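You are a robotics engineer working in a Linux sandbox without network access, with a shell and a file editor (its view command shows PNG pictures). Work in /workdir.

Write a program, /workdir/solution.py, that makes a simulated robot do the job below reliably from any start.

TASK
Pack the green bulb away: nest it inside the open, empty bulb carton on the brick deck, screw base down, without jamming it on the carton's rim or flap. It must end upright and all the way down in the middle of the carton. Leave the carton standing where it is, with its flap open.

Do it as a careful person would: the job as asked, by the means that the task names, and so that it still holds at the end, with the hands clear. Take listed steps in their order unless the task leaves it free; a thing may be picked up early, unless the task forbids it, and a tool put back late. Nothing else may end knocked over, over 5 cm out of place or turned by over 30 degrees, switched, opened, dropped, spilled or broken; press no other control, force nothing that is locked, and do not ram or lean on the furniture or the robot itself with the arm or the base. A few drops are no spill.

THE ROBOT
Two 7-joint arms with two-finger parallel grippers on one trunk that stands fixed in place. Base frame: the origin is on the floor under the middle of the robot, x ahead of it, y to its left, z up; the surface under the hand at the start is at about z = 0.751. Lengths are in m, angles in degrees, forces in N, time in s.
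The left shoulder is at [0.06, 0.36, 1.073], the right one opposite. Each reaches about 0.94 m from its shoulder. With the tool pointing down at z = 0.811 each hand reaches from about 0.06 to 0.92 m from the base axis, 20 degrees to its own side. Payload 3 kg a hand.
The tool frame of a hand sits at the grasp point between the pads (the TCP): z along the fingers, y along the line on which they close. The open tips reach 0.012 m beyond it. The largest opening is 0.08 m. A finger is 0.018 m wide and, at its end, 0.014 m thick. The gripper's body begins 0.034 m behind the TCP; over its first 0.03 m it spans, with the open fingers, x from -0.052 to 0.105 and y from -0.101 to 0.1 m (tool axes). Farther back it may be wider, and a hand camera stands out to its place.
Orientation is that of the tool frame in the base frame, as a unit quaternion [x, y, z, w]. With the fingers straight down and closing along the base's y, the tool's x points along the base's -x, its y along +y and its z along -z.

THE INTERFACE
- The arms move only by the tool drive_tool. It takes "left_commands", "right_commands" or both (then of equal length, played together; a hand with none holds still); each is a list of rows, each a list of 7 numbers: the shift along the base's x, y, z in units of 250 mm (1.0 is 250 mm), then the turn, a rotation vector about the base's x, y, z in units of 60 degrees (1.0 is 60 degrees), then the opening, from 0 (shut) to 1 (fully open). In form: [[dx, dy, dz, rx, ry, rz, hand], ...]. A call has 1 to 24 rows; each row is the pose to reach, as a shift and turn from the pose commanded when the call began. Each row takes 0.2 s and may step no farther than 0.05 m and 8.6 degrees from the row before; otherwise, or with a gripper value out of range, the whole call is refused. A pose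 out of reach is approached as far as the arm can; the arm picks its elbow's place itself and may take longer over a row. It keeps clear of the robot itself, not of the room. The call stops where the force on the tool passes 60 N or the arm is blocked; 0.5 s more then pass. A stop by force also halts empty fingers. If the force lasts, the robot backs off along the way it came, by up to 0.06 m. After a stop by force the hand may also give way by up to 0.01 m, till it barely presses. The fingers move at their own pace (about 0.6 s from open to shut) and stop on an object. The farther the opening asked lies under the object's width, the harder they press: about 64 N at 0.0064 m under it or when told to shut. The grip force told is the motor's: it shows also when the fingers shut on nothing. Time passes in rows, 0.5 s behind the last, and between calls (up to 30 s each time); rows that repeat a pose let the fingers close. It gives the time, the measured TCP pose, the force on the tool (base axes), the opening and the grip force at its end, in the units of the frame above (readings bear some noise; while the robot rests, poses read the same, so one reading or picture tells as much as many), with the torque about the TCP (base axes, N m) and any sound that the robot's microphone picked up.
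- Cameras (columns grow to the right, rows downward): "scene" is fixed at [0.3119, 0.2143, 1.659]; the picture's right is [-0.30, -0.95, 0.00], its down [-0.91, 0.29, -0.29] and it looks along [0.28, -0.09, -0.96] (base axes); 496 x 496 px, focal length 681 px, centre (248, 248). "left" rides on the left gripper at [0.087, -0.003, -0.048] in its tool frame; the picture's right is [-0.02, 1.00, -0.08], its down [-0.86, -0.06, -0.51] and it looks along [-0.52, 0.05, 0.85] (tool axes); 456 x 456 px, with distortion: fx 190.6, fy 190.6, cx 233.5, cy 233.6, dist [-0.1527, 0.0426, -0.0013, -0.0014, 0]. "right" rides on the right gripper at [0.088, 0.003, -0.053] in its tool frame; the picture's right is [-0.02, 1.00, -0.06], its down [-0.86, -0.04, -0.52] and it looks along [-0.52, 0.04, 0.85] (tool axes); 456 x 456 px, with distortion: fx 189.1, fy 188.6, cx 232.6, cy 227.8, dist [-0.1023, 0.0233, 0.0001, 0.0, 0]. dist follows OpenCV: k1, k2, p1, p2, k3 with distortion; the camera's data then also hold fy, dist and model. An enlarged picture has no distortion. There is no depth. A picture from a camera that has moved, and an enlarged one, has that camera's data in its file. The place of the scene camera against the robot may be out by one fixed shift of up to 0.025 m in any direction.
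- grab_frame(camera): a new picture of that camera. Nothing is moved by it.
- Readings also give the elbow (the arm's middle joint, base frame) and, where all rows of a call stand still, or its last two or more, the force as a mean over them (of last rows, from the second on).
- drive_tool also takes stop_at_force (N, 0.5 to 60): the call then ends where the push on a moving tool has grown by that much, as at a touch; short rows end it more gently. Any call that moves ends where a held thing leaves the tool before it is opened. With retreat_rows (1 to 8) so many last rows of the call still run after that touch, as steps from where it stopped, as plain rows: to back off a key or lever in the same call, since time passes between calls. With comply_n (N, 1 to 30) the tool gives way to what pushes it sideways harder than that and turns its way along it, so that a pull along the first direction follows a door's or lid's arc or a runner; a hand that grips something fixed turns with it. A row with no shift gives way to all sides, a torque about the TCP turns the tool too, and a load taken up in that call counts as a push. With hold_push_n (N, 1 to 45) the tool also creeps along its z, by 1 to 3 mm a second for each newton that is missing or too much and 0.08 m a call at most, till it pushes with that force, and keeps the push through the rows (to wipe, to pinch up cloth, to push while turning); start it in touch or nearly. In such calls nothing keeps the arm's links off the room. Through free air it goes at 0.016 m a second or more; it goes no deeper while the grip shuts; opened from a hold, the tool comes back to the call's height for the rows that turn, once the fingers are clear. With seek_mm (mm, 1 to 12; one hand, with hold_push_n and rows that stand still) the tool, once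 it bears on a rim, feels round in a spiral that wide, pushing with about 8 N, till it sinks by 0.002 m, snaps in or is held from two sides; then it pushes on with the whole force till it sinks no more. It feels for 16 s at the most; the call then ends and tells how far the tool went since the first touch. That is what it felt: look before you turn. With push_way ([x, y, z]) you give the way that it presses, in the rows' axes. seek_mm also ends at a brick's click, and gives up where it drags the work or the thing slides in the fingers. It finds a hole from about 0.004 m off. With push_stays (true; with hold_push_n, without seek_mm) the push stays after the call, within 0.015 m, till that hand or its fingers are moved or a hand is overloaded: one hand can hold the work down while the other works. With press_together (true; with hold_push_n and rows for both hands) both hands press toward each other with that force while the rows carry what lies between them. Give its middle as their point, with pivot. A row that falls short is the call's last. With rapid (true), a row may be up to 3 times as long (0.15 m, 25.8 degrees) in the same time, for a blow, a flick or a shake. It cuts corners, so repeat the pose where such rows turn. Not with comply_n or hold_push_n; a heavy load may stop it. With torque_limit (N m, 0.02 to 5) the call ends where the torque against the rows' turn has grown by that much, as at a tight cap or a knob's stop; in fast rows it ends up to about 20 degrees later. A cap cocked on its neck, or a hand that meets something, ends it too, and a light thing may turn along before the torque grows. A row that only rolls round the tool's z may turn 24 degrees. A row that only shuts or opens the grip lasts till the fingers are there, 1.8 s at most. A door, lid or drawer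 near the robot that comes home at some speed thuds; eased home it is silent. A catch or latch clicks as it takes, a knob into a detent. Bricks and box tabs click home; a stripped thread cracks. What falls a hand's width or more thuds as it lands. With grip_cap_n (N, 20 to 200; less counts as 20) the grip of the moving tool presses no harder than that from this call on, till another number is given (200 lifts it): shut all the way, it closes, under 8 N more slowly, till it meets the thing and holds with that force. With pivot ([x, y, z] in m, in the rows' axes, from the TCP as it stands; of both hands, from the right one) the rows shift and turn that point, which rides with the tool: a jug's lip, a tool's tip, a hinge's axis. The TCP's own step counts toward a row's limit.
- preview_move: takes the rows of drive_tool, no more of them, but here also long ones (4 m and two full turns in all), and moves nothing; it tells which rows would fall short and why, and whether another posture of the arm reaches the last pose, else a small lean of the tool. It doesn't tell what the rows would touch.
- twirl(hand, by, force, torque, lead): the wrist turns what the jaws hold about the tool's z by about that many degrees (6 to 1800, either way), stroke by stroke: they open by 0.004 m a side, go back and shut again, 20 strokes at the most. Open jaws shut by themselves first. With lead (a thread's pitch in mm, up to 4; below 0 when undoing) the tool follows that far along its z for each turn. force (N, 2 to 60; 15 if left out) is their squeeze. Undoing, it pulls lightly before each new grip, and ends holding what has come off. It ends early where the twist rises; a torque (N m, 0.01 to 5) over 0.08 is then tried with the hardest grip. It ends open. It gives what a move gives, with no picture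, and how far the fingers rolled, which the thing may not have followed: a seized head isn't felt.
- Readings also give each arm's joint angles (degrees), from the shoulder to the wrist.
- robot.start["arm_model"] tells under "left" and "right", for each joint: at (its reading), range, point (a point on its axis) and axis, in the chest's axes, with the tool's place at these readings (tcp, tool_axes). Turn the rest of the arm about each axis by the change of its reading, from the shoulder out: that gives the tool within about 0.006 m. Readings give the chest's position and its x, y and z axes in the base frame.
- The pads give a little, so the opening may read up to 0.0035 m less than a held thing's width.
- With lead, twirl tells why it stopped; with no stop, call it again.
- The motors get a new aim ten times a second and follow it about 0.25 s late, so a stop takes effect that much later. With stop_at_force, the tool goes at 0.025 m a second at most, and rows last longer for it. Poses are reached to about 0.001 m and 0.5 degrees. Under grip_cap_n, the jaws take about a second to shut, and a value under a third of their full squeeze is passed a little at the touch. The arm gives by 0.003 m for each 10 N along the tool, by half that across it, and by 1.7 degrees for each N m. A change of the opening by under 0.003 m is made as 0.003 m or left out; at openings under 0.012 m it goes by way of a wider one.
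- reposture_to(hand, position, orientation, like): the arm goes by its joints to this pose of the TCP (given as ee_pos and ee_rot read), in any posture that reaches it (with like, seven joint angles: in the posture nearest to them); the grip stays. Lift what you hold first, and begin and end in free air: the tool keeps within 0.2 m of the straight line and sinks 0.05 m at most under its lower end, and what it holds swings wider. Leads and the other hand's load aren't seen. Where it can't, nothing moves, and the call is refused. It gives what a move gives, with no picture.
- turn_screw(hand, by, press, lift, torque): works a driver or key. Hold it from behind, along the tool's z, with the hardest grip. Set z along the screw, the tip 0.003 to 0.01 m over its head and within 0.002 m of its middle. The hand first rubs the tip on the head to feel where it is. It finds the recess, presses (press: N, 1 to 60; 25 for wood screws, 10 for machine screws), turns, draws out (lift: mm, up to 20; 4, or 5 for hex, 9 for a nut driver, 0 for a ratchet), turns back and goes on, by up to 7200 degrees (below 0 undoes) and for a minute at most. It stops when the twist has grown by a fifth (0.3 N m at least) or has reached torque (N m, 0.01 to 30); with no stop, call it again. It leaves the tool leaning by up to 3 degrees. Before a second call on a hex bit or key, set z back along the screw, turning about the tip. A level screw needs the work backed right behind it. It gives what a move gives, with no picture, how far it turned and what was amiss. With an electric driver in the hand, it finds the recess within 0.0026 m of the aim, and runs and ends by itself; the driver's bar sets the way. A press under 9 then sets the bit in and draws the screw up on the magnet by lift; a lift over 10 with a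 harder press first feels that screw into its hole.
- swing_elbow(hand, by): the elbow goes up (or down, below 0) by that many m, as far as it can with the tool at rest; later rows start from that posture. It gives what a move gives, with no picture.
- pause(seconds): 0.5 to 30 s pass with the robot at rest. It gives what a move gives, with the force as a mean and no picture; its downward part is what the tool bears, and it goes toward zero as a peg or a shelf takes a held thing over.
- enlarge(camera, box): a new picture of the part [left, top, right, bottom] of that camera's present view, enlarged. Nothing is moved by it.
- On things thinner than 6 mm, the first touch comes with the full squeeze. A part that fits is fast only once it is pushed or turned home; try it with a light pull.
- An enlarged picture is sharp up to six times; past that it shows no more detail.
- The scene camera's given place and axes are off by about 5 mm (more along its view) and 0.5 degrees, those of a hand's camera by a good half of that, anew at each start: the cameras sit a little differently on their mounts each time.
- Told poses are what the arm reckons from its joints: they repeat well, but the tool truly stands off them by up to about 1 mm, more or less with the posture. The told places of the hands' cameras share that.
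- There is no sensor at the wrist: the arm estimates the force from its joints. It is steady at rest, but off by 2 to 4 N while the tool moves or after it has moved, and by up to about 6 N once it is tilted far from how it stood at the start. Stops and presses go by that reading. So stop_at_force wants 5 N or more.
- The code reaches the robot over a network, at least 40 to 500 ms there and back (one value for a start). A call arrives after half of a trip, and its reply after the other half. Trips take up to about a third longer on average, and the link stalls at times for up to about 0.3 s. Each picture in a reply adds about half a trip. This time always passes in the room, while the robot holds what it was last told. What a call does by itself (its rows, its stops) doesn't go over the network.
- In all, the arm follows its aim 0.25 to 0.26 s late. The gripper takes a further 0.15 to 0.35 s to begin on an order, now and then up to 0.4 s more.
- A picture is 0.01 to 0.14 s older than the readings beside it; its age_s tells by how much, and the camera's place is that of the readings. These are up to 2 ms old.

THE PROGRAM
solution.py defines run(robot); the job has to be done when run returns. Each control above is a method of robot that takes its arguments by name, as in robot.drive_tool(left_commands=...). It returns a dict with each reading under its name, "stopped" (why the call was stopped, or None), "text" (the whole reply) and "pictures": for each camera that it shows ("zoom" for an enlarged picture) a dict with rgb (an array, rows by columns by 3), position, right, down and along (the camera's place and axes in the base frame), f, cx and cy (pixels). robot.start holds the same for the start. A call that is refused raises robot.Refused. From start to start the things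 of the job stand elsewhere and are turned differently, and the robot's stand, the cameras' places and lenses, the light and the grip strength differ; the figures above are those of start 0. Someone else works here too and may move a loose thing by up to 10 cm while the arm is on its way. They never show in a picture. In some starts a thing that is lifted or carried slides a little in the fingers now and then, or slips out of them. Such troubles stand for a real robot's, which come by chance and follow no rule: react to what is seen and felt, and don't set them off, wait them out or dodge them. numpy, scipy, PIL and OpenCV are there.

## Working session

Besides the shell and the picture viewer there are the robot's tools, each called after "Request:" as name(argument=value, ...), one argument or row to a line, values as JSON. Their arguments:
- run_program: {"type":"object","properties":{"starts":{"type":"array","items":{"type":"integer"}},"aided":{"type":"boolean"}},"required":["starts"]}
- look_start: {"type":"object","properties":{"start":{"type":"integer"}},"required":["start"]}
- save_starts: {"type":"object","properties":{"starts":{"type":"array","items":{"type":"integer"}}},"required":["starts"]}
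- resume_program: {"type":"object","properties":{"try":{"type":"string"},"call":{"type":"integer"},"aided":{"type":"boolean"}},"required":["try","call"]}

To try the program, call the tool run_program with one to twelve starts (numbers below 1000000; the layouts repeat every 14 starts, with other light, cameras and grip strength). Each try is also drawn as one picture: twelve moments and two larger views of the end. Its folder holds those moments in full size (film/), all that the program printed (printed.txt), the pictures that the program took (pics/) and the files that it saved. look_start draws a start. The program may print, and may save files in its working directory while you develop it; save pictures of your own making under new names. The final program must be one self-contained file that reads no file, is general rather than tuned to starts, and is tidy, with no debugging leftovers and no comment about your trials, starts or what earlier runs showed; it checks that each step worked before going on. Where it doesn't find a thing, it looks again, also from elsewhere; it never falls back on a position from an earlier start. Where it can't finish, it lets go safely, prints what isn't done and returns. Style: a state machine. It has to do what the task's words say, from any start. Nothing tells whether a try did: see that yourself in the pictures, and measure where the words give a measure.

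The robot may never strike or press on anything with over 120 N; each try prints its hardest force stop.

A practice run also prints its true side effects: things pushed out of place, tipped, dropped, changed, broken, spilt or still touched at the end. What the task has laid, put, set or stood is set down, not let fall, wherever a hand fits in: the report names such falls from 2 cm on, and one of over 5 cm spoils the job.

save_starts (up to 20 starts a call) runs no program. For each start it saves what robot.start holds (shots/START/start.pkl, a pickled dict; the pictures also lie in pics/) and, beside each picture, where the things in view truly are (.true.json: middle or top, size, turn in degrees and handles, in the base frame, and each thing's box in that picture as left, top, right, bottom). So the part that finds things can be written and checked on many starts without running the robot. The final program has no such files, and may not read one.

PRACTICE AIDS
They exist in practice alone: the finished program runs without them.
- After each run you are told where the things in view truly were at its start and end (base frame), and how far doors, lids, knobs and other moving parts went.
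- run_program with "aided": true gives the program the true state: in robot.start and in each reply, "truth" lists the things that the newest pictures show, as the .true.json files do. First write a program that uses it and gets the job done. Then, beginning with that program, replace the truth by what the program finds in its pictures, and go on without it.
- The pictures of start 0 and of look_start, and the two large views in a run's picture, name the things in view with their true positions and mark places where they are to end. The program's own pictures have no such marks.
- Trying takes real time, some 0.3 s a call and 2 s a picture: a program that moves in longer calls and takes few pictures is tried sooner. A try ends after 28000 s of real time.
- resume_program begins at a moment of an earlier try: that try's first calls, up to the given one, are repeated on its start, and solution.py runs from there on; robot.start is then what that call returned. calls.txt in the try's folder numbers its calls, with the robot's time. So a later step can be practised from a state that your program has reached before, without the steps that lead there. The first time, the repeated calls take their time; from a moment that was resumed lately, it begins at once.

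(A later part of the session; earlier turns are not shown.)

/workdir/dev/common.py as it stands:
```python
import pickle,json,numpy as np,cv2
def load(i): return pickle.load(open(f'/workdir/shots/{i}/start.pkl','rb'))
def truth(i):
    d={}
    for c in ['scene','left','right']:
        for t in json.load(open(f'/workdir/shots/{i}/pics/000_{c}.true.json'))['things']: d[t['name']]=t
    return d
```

View /workdir/dev/m_c.png

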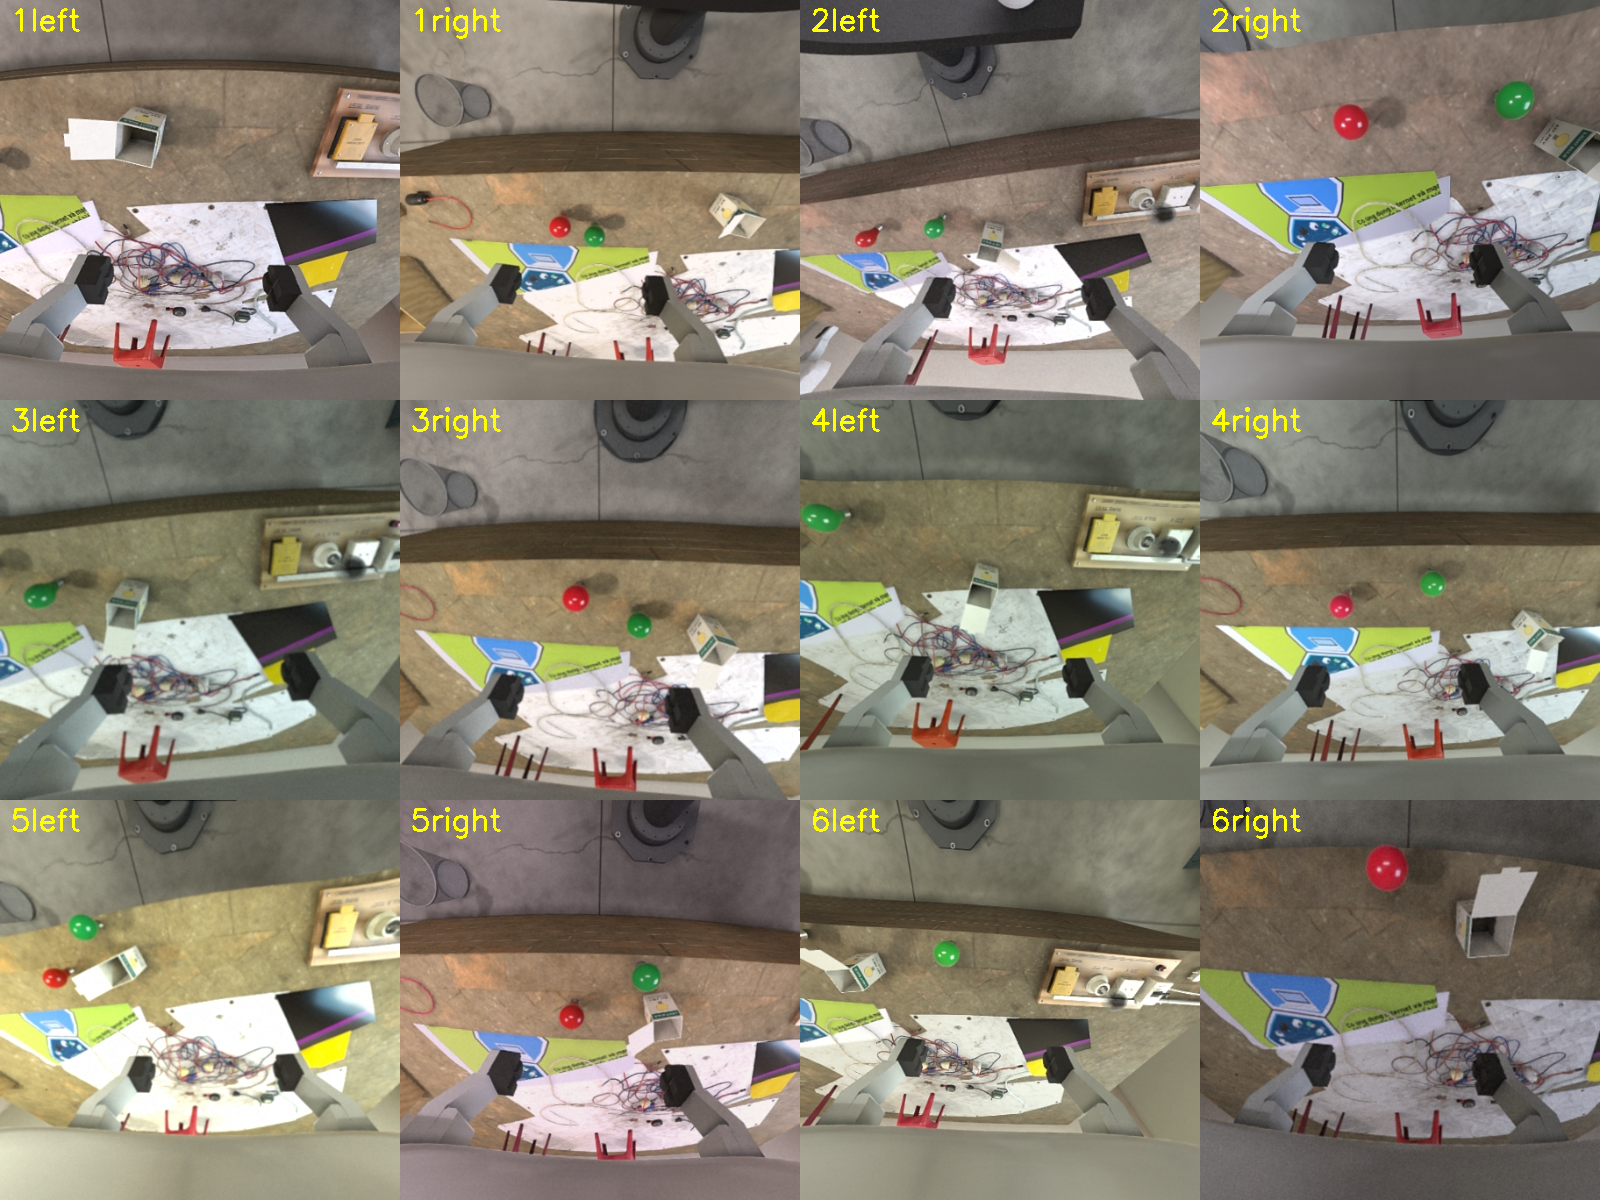

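```bash
cd /workdir; cat > dev/explib.py <<'E'
import numpy as np, cv2, pickle
from scipy.spatial.transform import Rotation as R
DOWN=R.from_quat([0,1,0,0])
def yawrot(deg,pitch=0): return R.from_euler('z',deg,degrees=True)*R.from_euler('y',pitch,degrees=True)*DOWN
class X:
    def __init__(s,robot):
        s.r=robot; s.last=robot.start; s.open={'left':1.0,'right':1.0}; s.T={}; s.note(robot.start); s.n=0
    def note(s,o):
        if 'left_ee_pos' in o: s.last=o
        t=o.get('truth')
        if t:
            if isinstance(t,dict): t=t.get('things',t)
            for k in t: s.T[k['name']]=k
        return o
    def pose(s,h): return np.array(s.last[h+'_ee_pos']),R.from_quat(s.last[h+'_ee_rot'])
    def move(s,h,p=None,rot=None,op=None,step=0.04,hold=0,**kw):
        p0,r0=s.pose(h)
        if op is not None: s.open[h]=op
        d=np.zeros(3) if p is None else np.array(p)-p0
        w=np.zeros(3) if rot is None else np.degrees((rot*r0.inv()).as_rotvec())
        n=int(max(1,np.ceil(np.linalg.norm(d)/step),np.ceil(np.linalg.norm(w)/8)))
        done=0
        while done<n:
            k=min(24-hold,n-done)
            rows=[[*(d*i/n/0.25),*(w*i/n/60),s.open[h]] for i in range(1,k+1)]
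            done+=k
            if done==n: rows+=[rows[-1]]*hold
            o=s.note(s.r.drive_tool(**{h+'_commands':[[float(v) for v in r] for r in rows]},**kw))
            if o['stopped']: print('STOP',o['stopped']); break
        s.show(h); return o
    def show(s,h):
        o=s.last; print(o['t'],h,o[h+'_ee_pos'],o[h+'_contact_force'],o[h+'_gripper_width'],o[h+'_finger_force'],[l for l in o['text'].split('\n') if 'sound' in l.lower() or 'hear' in l.lower()],list(o.get('pictures',{})))
    def grab(s,c,name=None):
        o=s.note(s.r.grab_frame(camera=c)); p=o['pictures'][c]
        s.n+=1; pickle.dump((p,s.T,{k:v for k,v in s.last.items() if k!='pictures'}),open(f'{name or s.n}.pkl','wb')); return p
    def zoom(s,c,box,name=None):
        o=s.note(s.r.enlarge(camera=c,box=[int(v) for v in box])); p=o['pictures']['zoom']
        s.n+=1; pickle.dump((p,s.T,{k:v for k,v in s.last.items() if k!='pictures'}),open(f'{name or s.n}.pkl','wb')); return p
    def zoomat(s,c,P,rad,name=None):
        p=s.grab(c); uv=proj(p,P); r=p['f']*rad/np.linalg.norm(np.array(P)-p['position'])
        H=p['rgb'].shape[0]; r=min(r,H/2-1); uv=np.clip(uv,r,H-r)
        return s.zoom(c,[uv[0]-r,uv[1]-r,uv[0]+r,uv[1]+r],name)
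def proj(p,P):
    q=np.array(P)-p['position']; x=q@p['right']/(q@p['along']); y=q@p['down']/(q@p['along'])
    k=p.get('dist',np.zeros(5)); r2=x*x+y*y; g=1+k[0]*r2+k[1]*r2**2+k[4]*r2**3
    return np.stack([p['cx']+p['f']*(x*g+2*k[2]*x*y+k[3]*(r2+2*x*x)),p['cy']+p.get('fy',p['f'])*(y*g+k[2]*(r2+2*y*y)+2*k[3]*x*y)],-1)
E
cat dev/explib.py > solution.py; cat >> solution.py <<'E'
def run(robot):
    x=X(robot); print(robot.start['truth'])
    g=x.T['green bulb']; b=x.T['light bulb box']; l=x.T['bulb box lid']
    G=np.array(g['centre']); top=g['foot_top_z'][1]; B=np.array(b['centre']); rim=b['foot_top_z'][1]
    v=np.array(l['pivot'])-B; fl=np.degrees(np.arctan2(v[1],v[0]))
    h='left'
    o=x.move(h,[B[0]+0.05,B[1],rim+0.12],yawrot(fl,15)); print(o['text'])
    z=x.zoomat(h,[B[0],B[1],rim],0.09,'boxtop'); print({k:v for k,v in z.items() if k!='rgb'},z['rgb'].shape)
    x.move(h,[B[0],B[1],rim+0.09],yawrot(fl,0))
    x.zoomat(h,[B[0],B[1],rim],0.09,'box2')
    x.move('right',[0.45,-0.05,0.95],yawrot(50,-50))
    x.zoomat('right',G,0.08,'bulbside')
    x.move(h,[G[0],G[1],top+0.07],yawrot(0))
    x.zoomat(h,[G[0],G[1],top-0.03],0.06,'bulbtop')
    x.move(h,[G[0],G[1],top+0.02]); 
    x.move(h,[G[0],G[1],top-0.030+0.008],step=0.01)
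    x.zoomat('right',G+[0,0,0.02],0.08,'pre')
    o=x.move(h,op=0,hold=3,grip_cap_n=20); print(o['text'])
    x.zoomat('right',G+[0,0,0.02],0.08,'grip')
    x.grab(h)
    x.move(h,[G[0],G[1],rim+0.15],step=0.02)
    x.grab(h); print(x.T['green bulb'])
    x.move(h,[B[0],B[1],rim+0.15],yawrot(fl),step=0.02)
    x.move(h,[B[0],B[1],rim+0.06],yawrot(fl),step=0.02)
    x.grab(h); print(x.T['green bulb'])
    x.move(h,[B[0],B[1],rim+0.014],yawrot(fl),step=0.005,stop_at_force=6)
    x.grab(h); print(x.T['green bulb'])
    x.zoomat('right',[B[0],B[1],rim],0.08,'in')
    o=x.move(h,op=(x.last[h+'_gripper_width']+0.006)/0.08,hold=3); print(o['text'])
    x.grab(h); print(x.T['green bulb'])
    x.move(h,[B[0],B[1],rim+0.12])
    x.zoomat(h,[B[0],B[1],rim],0.09,'end');print(x.T)
E
```

```text
(no output)
```

Request:
run_program(
  starts=[0],
  aided=true,
)

```text
start 0: the program ran to its end; ended at 30 s after 34 calls; force stops 0; side effects: none; picture: runs/002_start0/film.png
truly, at the start (base frame, m): green bulb middle [0.585, 0.119, 0.804], turned 22.0 degrees; light bulb box middle [0.59, 0.258, 0.808], turned -77.0 degrees; bulb box lid middle [0.655, 0.273, 0.882], turned to 150.0 degrees (shut 0.0, open 150.0); red bulb middle [0.635, -0.163, 0.804], turned -97.0 degrees
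truly, at the end (base frame, m): green bulb middle [0.59, 0.255, 0.806], turned 31.0 degrees; light bulb box middle [0.59, 0.257, 0.808], turned -76.0 degrees; bulb box lid middle [0.654, 0.273, 0.882], turned to 150.0 degrees (shut 0.0, open 150.0); red bulb middle [0.635, -0.163, 0.804], turned -97.0 degrees; test clamp lid middle [0.69, 0.461, 0.788], turned to -0.0 degrees (shut 0.0, open 100.0); blackened bulb middle [0.709, 0.577, 0.841], turned -97.0 degrees
truly, parts that move: bulb box lid turns from 0 (shut) to 150 (open) degrees: 150 at the start, 150 to 150 on the way, 150 at the end; test clamp lid turns from 0 (shut) to 100 (open) degrees: -0 at the start, -0 to -0 on the way, -0 at the end
e': [0.064, 0.064, 0.105], 'yaw': 35.0, 'tilt': 4, 'foot_top_z': [0.79, 0.9]}
27.9 left [0.5904, 0.2581, 0.8774] [0.6, 0.0, -0.2] 0.0658 0.0 [] []
t: 27.9
left_ee_pos: [0.5904, 0.2581, 0.8774]
left_ee_rot: [-0.112, 0.994, -0.003, -0.002]
left_contact_force: [0.6, 0.0, -0.2]
left_mean force: [0.64, -0.26, -0.32]
left_ft_torque: [0.14, -0.2, 0.07]
left_gripper_width: 0.0658
left_finger_force: 0.0
left_joint angles: [5.4, 16.1, 5.3, 129.4, -2.0, 34.6, 25.0]
left_elbow: [0.2252, 0.3369, 1.354]
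right_ee_pos: [0.4499, -0.0501, 0.9502]
right_ee_rot: [-0.382, 0.822, 0.18, 0.382]
right_contact_force: [0.0, 0.3, -2.0]
right_mean force: [0.0, 0.35, -2.03]
right_ft_torque: [0.16, -0.15, -0.1]
right_gripper_width: 0.0801
right_finger_force: 0.1
right_joint angles: [-43.1, -35.3, 86.9, 149.1, 130.4, 35.9, -111.0]
right_elbow: [-0.014, -0.1779, 1.3331]
left joints allow a turn about the tool's z of: [270.0, -100.0]
chest position: [-0.0001, -0.0001, 1.0729]
chest axes: [[1.0, 0.0, 0.0], [0.0, 1.0, 0.0], [0.0, 0.0, 1.0]]
{'name': 'green bulb', 'centre': [0.59, 0.255, 0.806], 'size': [0.064, 0.064, 0.105], 'yaw': 31.0, 'tilt': 0, 'foot_top_z': [0.753, 0.858]}
29.3 left [0.59, 0.2586, 0.9841] [0.6, 0.1, -0.3] 0.0658 0.1 [] []
{'green bulb': {'name': 'green bulb', 'centre': [0.59, 0.255, 0.806], 'size': [0.064, 0.064, 0.105], 'yaw': 31.0, 'tilt': 0, 'foot_top_z': [0.753, 0.858]}, 'light bulb box': {'name': 'light bulb box', 'centre': [0.59, 0.257, 0.808], 'size': [0.07, 0.07, 0.113], 'yaw': -76.0, 'tilt': 0, 'foot_top_z': [0.751, 0.864]}, 'bulb box lid': {'name': 'bulb box lid', 'centre': [0.654, 0.273, 0.882], 'handles': [[0.686, 0.281, 0.901]], 'moves': 'turns', 'axis': [-0.24, 0.97, 0.0], 'pivot': [0.624, 0.266, 0.864], 'now': 150.0, 'shut_open': [0.0, 150.0]}, 'red bulb': {'name': 'red bulb', 'centre': [0.635, -0.163, 0.804], 'size': [0.064, 0.064, 0.105], 'yaw': -97.0, 'tilt': 0, 'foot_top_z': [0.751, 0.856]}, 'test clamp lid': {'name': 'test clamp lid', 'centre': [0.69, 0.461, 0.788], 'handles': [[0.64, 0.467, 0.793]], 'moves': 'turns', 'axis': [0.12, 0.99, 0.0], 'pivot': [0.736, 0.455, 0.782], 'now': -0.0, 'shut_open': [0.0, 100.0]}, 'blackened bulb': {'name': 'blackened bulb', 'centre': [0.709, 0.577, 0.841], 'size': [0.064, 0.064, 0.105], 'yaw': -97.0, 'tilt': 0, 'foot_top_z':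 [0.789, 0.893]}, 'taped-off cord end': {'name': 'taped-off cord end', 'centre': [0.941, -0.099, 0.756], 'size': [0.007, 0.008, 0.019], 'yaw': -101.0, 'tilt': 95, 'foot_top_z': [0.751, 0.76]}}
```

```bash
cd /workdir/runs/002_start0; ls . pics film; grep -v -E "^(right_|left_|chest)" printed.txt | cut -c1-400; cat calls.txt | cut -c1-200; python3 -c "
import pickle,cv2,numpy as np,glob
ims=[cv2.resize(pickle.load(open(glob.glob('**/'+n+'.pkl',recursive=True)[0],'rb'))[0]['rgb'][:,:,::-1],(480,480)) for n in 'boxtop box2 bulbside bulbtop pre grip in end'.split()]
cv2.imwrite('/workdir/dev/v.png',np.vstack([np.hstack(ims[:4]),np.hstack(ims[4:])]))"
```

```text
.:
1.pkl
11.pkl
13.pkl
14.pkl
15.pkl
16.pkl
17.pkl
19.pkl
20.pkl
3.pkl
5.pkl
7.pkl
9.pkl
box2.pkl
boxtop.pkl
bulbside.pkl
bulbtop.pkl
calls.txt
end.pkl
film
film.png
grip.pkl
in.pkl
pics
pre.pkl
printed.txt
solution.py

film:
00_0s.png
01_0s.png
02_9s.png
03_9s.png
04_16s.png
05_16s.png
06_23s.png
07_23s.png
08_28s.png
09_28s.png
10_30s.png
11_30s.png

pics:
000_left.json
000_left.png
000_right.json
000_right.png
000_scene.json
000_scene.png
002_left.json
002_left.png
003_zoom.json
003_zoom.png
005_left.json
005_left.png
006_zoom.json
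006_zoom.png
009_right.json
009_right.png
010_zoom.json
010_zoom.png
012_left.json
012_left.png
013_zoom.json
013_zoom.png
016_right.json
016_right.png
017_zoom.json
017_zoom.png
020_right.json
020_right.png
021_zoom.json
021_zoom.png
022_left.json
022_left.png
024_left.json
024_left.png
028_left.json
028_left.png
030_left.json
030_left.png
031_right.json
031_right.png
032_zoom.json
032_zoom.png
034_left.json
034_left.png
037_left.json
037_left.png
038_zoom.json
038_zoom.png
[{'name': 'green bulb', 'centre': [0.585, 0.119, 0.804], 'size': [0.064, 0.064, 0.105], 'yaw': 22.0, 'tilt': 0, 'foot_top_z': [0.751, 0.856]}, {'name': 'light bulb box', 'centre': [0.59, 0.258, 0.808], 'size': [0.07, 0.07, 0.113], 'yaw': -77.0, 'tilt': 0, 'foot_top_z': [0.751, 0.864]}, {'name': 'bulb box lid', 'centre': [0.655, 0.273, 0.882], 'handles': [[0.686, 0.28, 0.901]], 'moves': 'turns', 'a
2.2 left [0.6401, 0.2571, 0.9843] [-0.3, 0.2, 0.8] 0.0801 0.1 [] []
t: 2.2
left joints allow a turn about the tool's z of: [260.0, -100.0]
{'position': array([0.5714, 0.2377, 1.0526]), 'right': array([-0.1868,  0.9799,  0.0703]), 'down': array([0.9468, 0.1604, 0.2789]), 'along': array([ 0.262 ,  0.1187, -0.9578]), 'f': 441.8, 'cx': 218.8, 'cy': 314.2, 'age_s': 0.077} (456, 456, 3)
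3.4 left [0.59, 0.2586, 0.9539] [1.9, 0.5, -0.1] 0.0801 0.0 [] []
8.6 right [0.4499, -0.0508, 0.9502] [0.4, -1.4, -0.4] 0.0801 0.1 [] []
10.3 left [0.5848, 0.1188, 0.9258] [1.3, 0.9, 0.0] 0.0801 0.1 [] []
11.6 left [0.5852, 0.1196, 0.8757] [-0.4, 0.1, 0.6] 0.0801 0.0 [] []
13.2 left [0.5851, 0.1185, 0.834] [-1.4, 0.1, 1.4] 0.0801 0.1 [] []
16.4 left [0.585, 0.1186, 0.8342] [-1.3, 0.2, 1.5] 0.0605 17.3 [] []
t: 16.4
left joints allow a turn about the tool's z of: [270.0, -130.0]
19.2 left [0.5846, 0.1198, 1.0146] [-0.2, -0.8, -1.1] 0.0602 18.3 [] []
{'name': 'green bulb', 'centre': [0.585, 0.119, 0.982], 'size': [0.064, 0.064, 0.105], 'yaw': 22.0, 'tilt': 2, 'foot_top_z': [0.929, 1.036]}
21.4 left [0.5904, 0.2578, 1.013] [0.0, -1.3, -0.2] 0.0602 18.5 [] []
23.0 left [0.5894, 0.2577, 0.9245] [0.0, -0.5, 0.5] 0.0598 16.6 [] []
{'name': 'green bulb', 'centre': [0.59, 0.256, 0.891], 'size': [0.064, 0.064, 0.105], 'yaw': 36.0, 'tilt': 4, 'foot_top_z': [0.836, 0.946]}
25.7 left [0.5904, 0.2578, 0.8773] [0.4, 0.4, -0.3] 0.0598 16.6 [] []
{'name': 'green bulb', 'centre': [0.59, 0.256, 0.845], 'size': [0.064, 0.064, 0.105], 'yaw': 35.0, 'tilt': 4, 'foot_top_z': [0.79, 0.9]}
27.9 left [0.5904, 0.2581, 0.8774] [0.6, 0.0, -0.2] 0.0658 0.0 [] []
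t: 27.9
left joints allow a turn about the tool's z of: [270.0, -100.0]
{'name': 'green bulb', 'centre': [0.59, 0.255, 0.806], 'size': [0.064, 0.064, 0.105], 'yaw': 31.0, 'tilt': 0, 'foot_top_z': [0.753, 0.858]}
29.3 left [0.59, 0.2586, 0.9841] [0.6, 0.1, -0.3] 0.0658 0.1 [] []
{'green bulb': {'name': 'green bulb', 'centre': [0.59, 0.255, 0.806], 'size': [0.064, 0.064, 0.105], 'yaw': 31.0, 'tilt': 0, 'foot_top_z': [0.753, 0.858]}, 'light bulb box': {'name': 'light bulb box', 'centre': [0.59, 0.257, 0.808], 'size': [0.07, 0.07, 0.113], 'yaw': -76.0, 'tilt': 0, 'foot_top_z': [0.751, 0.864]}, 'bulb box lid': {'name': 'bulb box lid', 'centre': [0.654, 0.273, 0.882], 'handles
1 2.2 s drive_tool
2 2.3 s grab_frame
3 2.4 s enlarge
4 3.4 s drive_tool
5 3.5 s grab_frame
6 3.7 s enlarge
7 8.6 s drive_tool
8 8.7 s grab_frame
9 8.9 s enlarge
10 10.3 s drive_tool
11 10.4 s grab_frame
12 10.5 s enlarge
13 11.6 s drive_tool
14 13.2 s drive_tool
15 13.2 s grab_frame
16 13.4 s enlarge
17 16.4 s drive_tool
18 16.5 s grab_frame
19 16.7 s enlarge
20 16.8 s grab_frame
21 19.2 s drive_tool
22 19.3 s grab_frame
23 21.4 s drive_tool
24 23.0 s drive_tool
25 23.1 s grab_frame
26 25.7 s drive_tool
27 25.8 s grab_frame
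28 25.9 s grab_frame
29 26.1 s enlarge
30 27.9 s drive_tool
31 28.0 s grab_frame
32 29.3 s drive_tool
33 29.3 s grab_frame
34 29.5 s enlarge
```

View /workdir/dev/v.png

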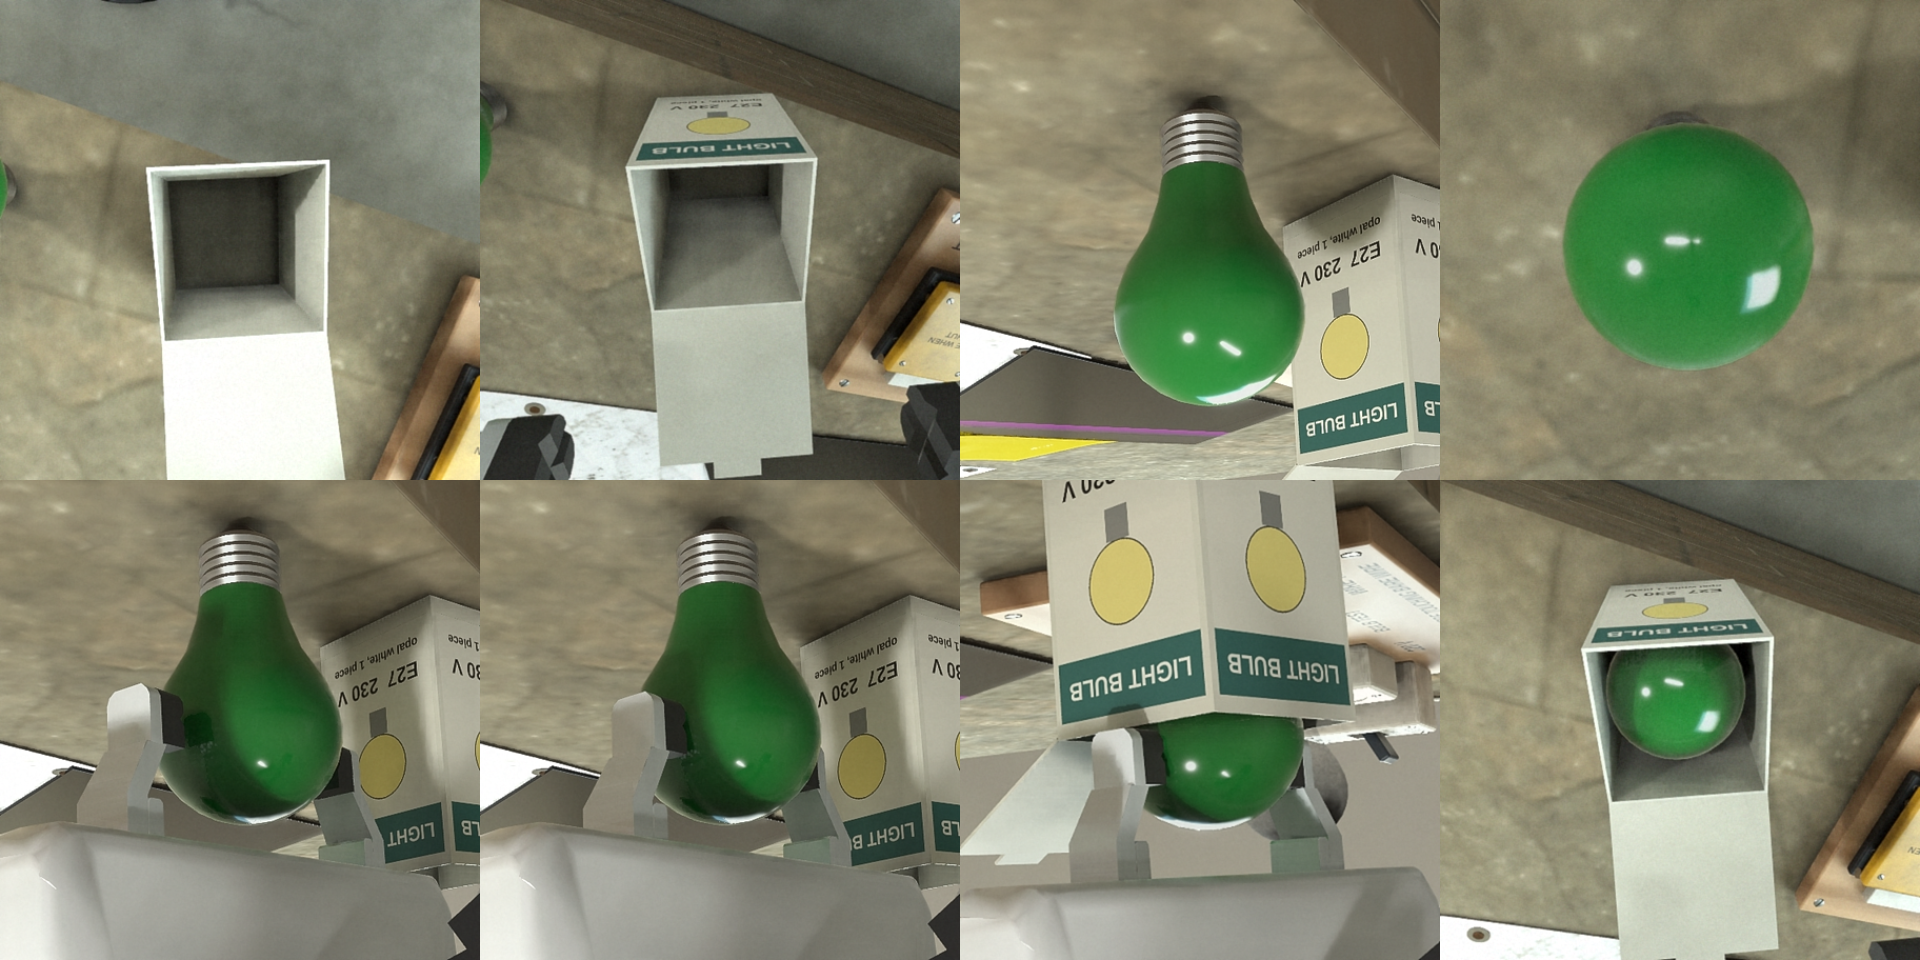

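View /workdir/runs/002_start0/film.png

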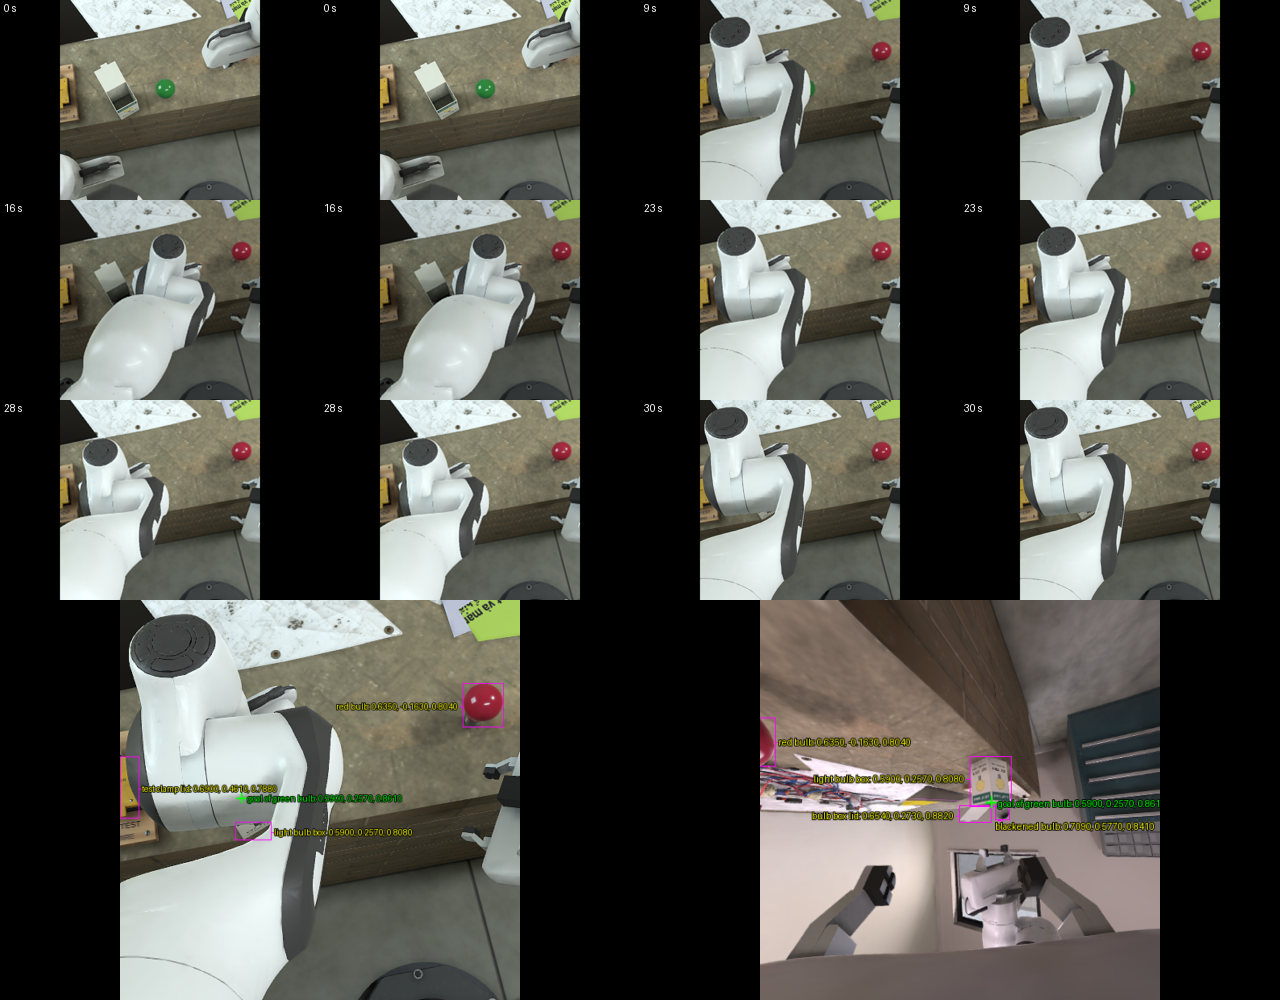

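```bash
cd /workdir/runs/002_start0; python3 -c "
import cv2,numpy as np
ims=[cv2.imread(f'pics/{n}_left.png') for n in ('022','024','028','030')]
cv2.imwrite('/workdir/dev/v.png',np.hstack(ims))"
cd /workdir/dev; python3 -c "
from common import *
for i in range(14):
    d=truth(i); l=d['bulb box lid']; b=d['light bulb box']; v=np.array(l['handles'][0])-l['pivot']; print(i,b['size'],np.hypot(*v[:2]).round(4),v[2].round(4), b['foot_top_z'][0]/b['size'][2])
"
```

```text
0 [0.07, 0.07, 0.113] 0.0636 0.037 6.646017699115044
1 [0.07, 0.07, 0.115] 0.0641 0.037 6.721739130434782
2 [0.068, 0.068, 0.114] 0.0623 0.036 6.745614035087719
3 [0.069, 0.069, 0.125] 0.0636 0.036 6.688
4 [0.06, 0.06, 0.108] 0.0554 0.033 6.666666666666666
5 [0.069, 0.069, 0.111] 0.0639 0.037 6.7207207207207205
6 [0.067, 0.067, 0.112] 0.0617 0.035 6.776785714285714
7 [0.061, 0.061, 0.098] 0.0564 0.033 6.6020408163265305
8 [0.063, 0.063, 0.116] 0.058 0.033 6.758620689655173
9 [0.06, 0.06, 0.101] 0.0551 0.032 6.762376237623762
10 [0.061, 0.061, 0.111] 0.0551 0.033 6.756756756756757
11 [0.063, 0.063, 0.105] 0.0576 0.033 6.742857142857143
12 [0.07, 0.07, 0.114] 0.0641 0.037 6.640350877192982
13 [0.06, 0.06, 0.106] 0.0548 0.032 6.669811320754717
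```

View /workdir/dev/v.png

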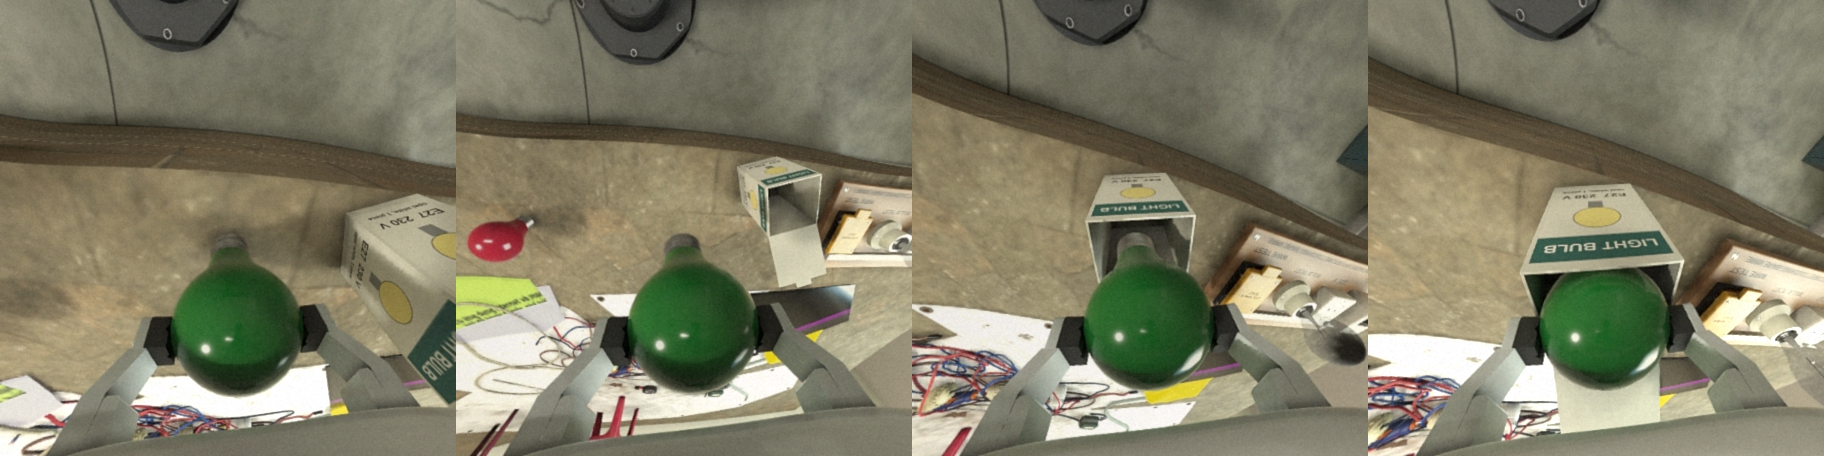

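```bash
cd /workdir; cat >> dev/explib.py <<'E'
def orient(yaw,lean=(0,0)):
    return R.from_rotvec(np.radians([lean[0],lean[1],0]))*R.from_euler('z',yaw,degrees=True)*DOWN
class Y(X):
    def __init__(s,robot):
        super().__init__(robot); s.att={'left':np.zeros(3),'right':np.zeros(3)}
    def show(s,h):
        o=s.last; g=s.T.get('green bulb'); b=s.T.get('light bulb box')
        print(o['t'],h,o[h+'_ee_pos'],o[h+'_contact_force'],o[h+'_gripper_width'],o[h+'_finger_force'],o[h+'_joint angles'],[l for l in o['text'].split('\n') if not l.startswith(('left','right','chest','t:','truth'))],'G',g['centre'],'rel',((np.array(g['centre'])-o[h+'_ee_pos'])*1000).round(1),g['tilt'],g['yaw'],'B',b['centre'],b['yaw'])
    def go(s,h,p,yaw=None,lean=(0,0),step=0.04,**kw):
        p0,r0=s.pose(h); a0=s.att[h]; a1=a0 if yaw is None else np.array([yaw,*lean],float); d=np.array(p)-p0
        n=int(max(1,np.ceil(np.linalg.norm(d)/step),np.ceil(np.linalg.norm(a1-a0)/7.5)))
        for k in range(0,n,20):
            pc,rc=s.pose(h); rows=[]
            for i in range(k+1,min(n,k+20)+1):
                a=a0+(a1-a0)*i/n
                rows.append([*((p0+d*i/n-pc)/0.25),*(np.degrees((orient(a[0],a[1:])*rc.inv()).as_rotvec())/60),s.open[h]])
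            o=s.note(s.r.drive_tool(**{h+'_commands':[[float(v) for v in r] for r in rows]},**kw))
            if o['stopped']: print('STOP',o['stopped']); break
        s.att[h]=a1; s.show(h); return o
SH={'left':np.array([0.06,0.36,1.073]),'right':np.array([0.06,-0.36,1.073])}
def stretch(h,p,rot):
    z=rot.as_matrix()[:,2]; v=np.array(p)-0.207*z-SH[h]; a=v@z
    return np.hypot(a,np.linalg.norm(v-a*z)-0.088)
E
cat dev/explib.py > solution.py; cat >> solution.py <<'E'
def run(robot):
    x=Y(robot)
    def geo():
        g=x.T['green bulb']; b=x.T['light bulb box']; l=x.T['bulb box lid']
        G=np.array(g['centre']); G[2]=g['foot_top_z'][1]-g['size'][2]*30/106; B=np.array(b['centre']); B[2]=b['foot_top_z'][1]
        v=np.array(l['pivot'])-B; fl=np.degrees(np.arctan2(v[1],v[0])); fl=b['yaw']+90*round((fl-b['yaw'])/90)
        return G,B,fl
    G,B,fl=geo()
    for h,sg in (('left',1),('right',-1)):
        x.go(h,[0.66,sg*0.2-0.03,B[2]+0.2],0,(0,15))
    for c in ('left','right','scene'): x.grab(c,'survey_'+c)
    h=min(SH,key=lambda h:max(stretch(h,G,DOWN),stretch(h,B,DOWN))); sg=1 if h=='left' else -1; o='left' if h=='right' else 'right'
    print(h,stretch(h,G,DOWN),stretch(h,B,DOWN))
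    print({k:v for k,v in robot.preview_move(**{h+'_commands':[[0.1,0,0,0,0,0,1],[2,0,0,0,0,0,1]]}).items() if k!='truth'})
    x.go(o,[0.42,-sg*0.55,B[2]+0.25],0)
    def wrap(yaw,P):
        az=np.degrees(np.arctan2(*(P-SH[h])[1::-1])); mid=az-sg*45
        return mid+np.clip((yaw-mid+180)%360-180,-150,150),mid
    def view(P,yaw,pitch,roll,off,dist,rad,name):
        lean=R.from_euler('z',yaw,degrees=True).apply([roll,pitch,0])[:2]
        for k in range(30):
            rot=orient(yaw,lean); a=np.radians(off)
            p=P-rot.apply(np.array([0.09,0,-0.05])+dist*np.array([-np.sin(a),0,np.cos(a)]))
            if stretch(h,p,rot)<0.695: break
            u=(P-SH[h])[:2]; u/=np.linalg.norm(u); lean=lean+2*np.array([u[1],-u[0]])
        x.go(h,p,yaw,lean); x.grab(h,name+'_w'); x.zoomat(h,P,rad,name)
    G,B,fl=geo(); yb,mid=wrap(fl,B); d=1 if yb<mid else -1
    view(B,yb+d*120,15,0,15,0.19,0.10,'box0')
    view(B,yb+d*60,-15,0,20,0.17,0.09,'box1')
    view(B,yb,0,0,22,0.15,0.08,'box2')
    G,B,fl=geo()
    F=B+0.04*np.array([np.cos(np.radians(fl)),np.sin(np.radians(fl)),0])
    yg,mid=wrap(np.degrees(np.arctan2(*(F-G)[1::-1])),G) if np.linalg.norm((F-G)[:2])<0.22 else wrap(yb,G)
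    d=1 if yg<mid else -1
    view(G,yg+d*100,15,0,10,0.2,0.055,'bulb0')
    view(G,yg+d*50,-20,0,25,0.2,0.08,'bulb1')
    view(G,yg,0,0,30,0.18,0.06,'bulb2')
    G,B,fl=geo()
    x.go(h,G+[0,0,0.055],yg); x.zoomat(h,G,0.06,'bulb3')
    G,B,fl=geo()
    x.go(h,G+[0,0,0.005],step=0.01); x.zoomat(h,G,0.06,'bulb4')
    x.move(h,op=0,hold=3,grip_cap_n=30); x.zoomat(h,G,0.07,'held0')
    x.go(h,G+[0,0,0.03],step=0.01)
    x.go(h,[G[0],G[1],B[2]+0.14],step=0.025)
    G2,B,fl=geo(); yb,mid=wrap(fl,B)
    x.go(h,B+[0,0,0.14],yb,step=0.025); x.grab(h,'held1_w'); x.zoomat(h,B+[0,0,0.09],0.1,'held1')
    if x.last[h+'_gripper_width']<0.04:
        print('LOST'); x.grab('scene'); x.move(h,op=1,hold=10); x.grab('scene'); x.grab(h,'lost'); x.show(h); return
    x.go(h,B+[0,0,0.095],step=0.02); x.zoomat(h,B+[0,0,0.06],0.09,'held2')
    x.go(h,B+[0,0,0.05],step=0.01); x.zoomat(h,B+[0,0,0.03],0.08,'held3')
    x.go(h,B+[0,0,0.014],step=0.005,stop_at_force=6); x.zoomat(h,B,0.08,'held4')
    x.move(h,op=(x.last[h+'_gripper_width']+0.006)/0.08,hold=3)
    x.go(h,B+[0,0,0.08])
    view(B,yb,0,0,15,0.15,0.08,'end'); x.show(h)
E
```

```text
(no output)
```

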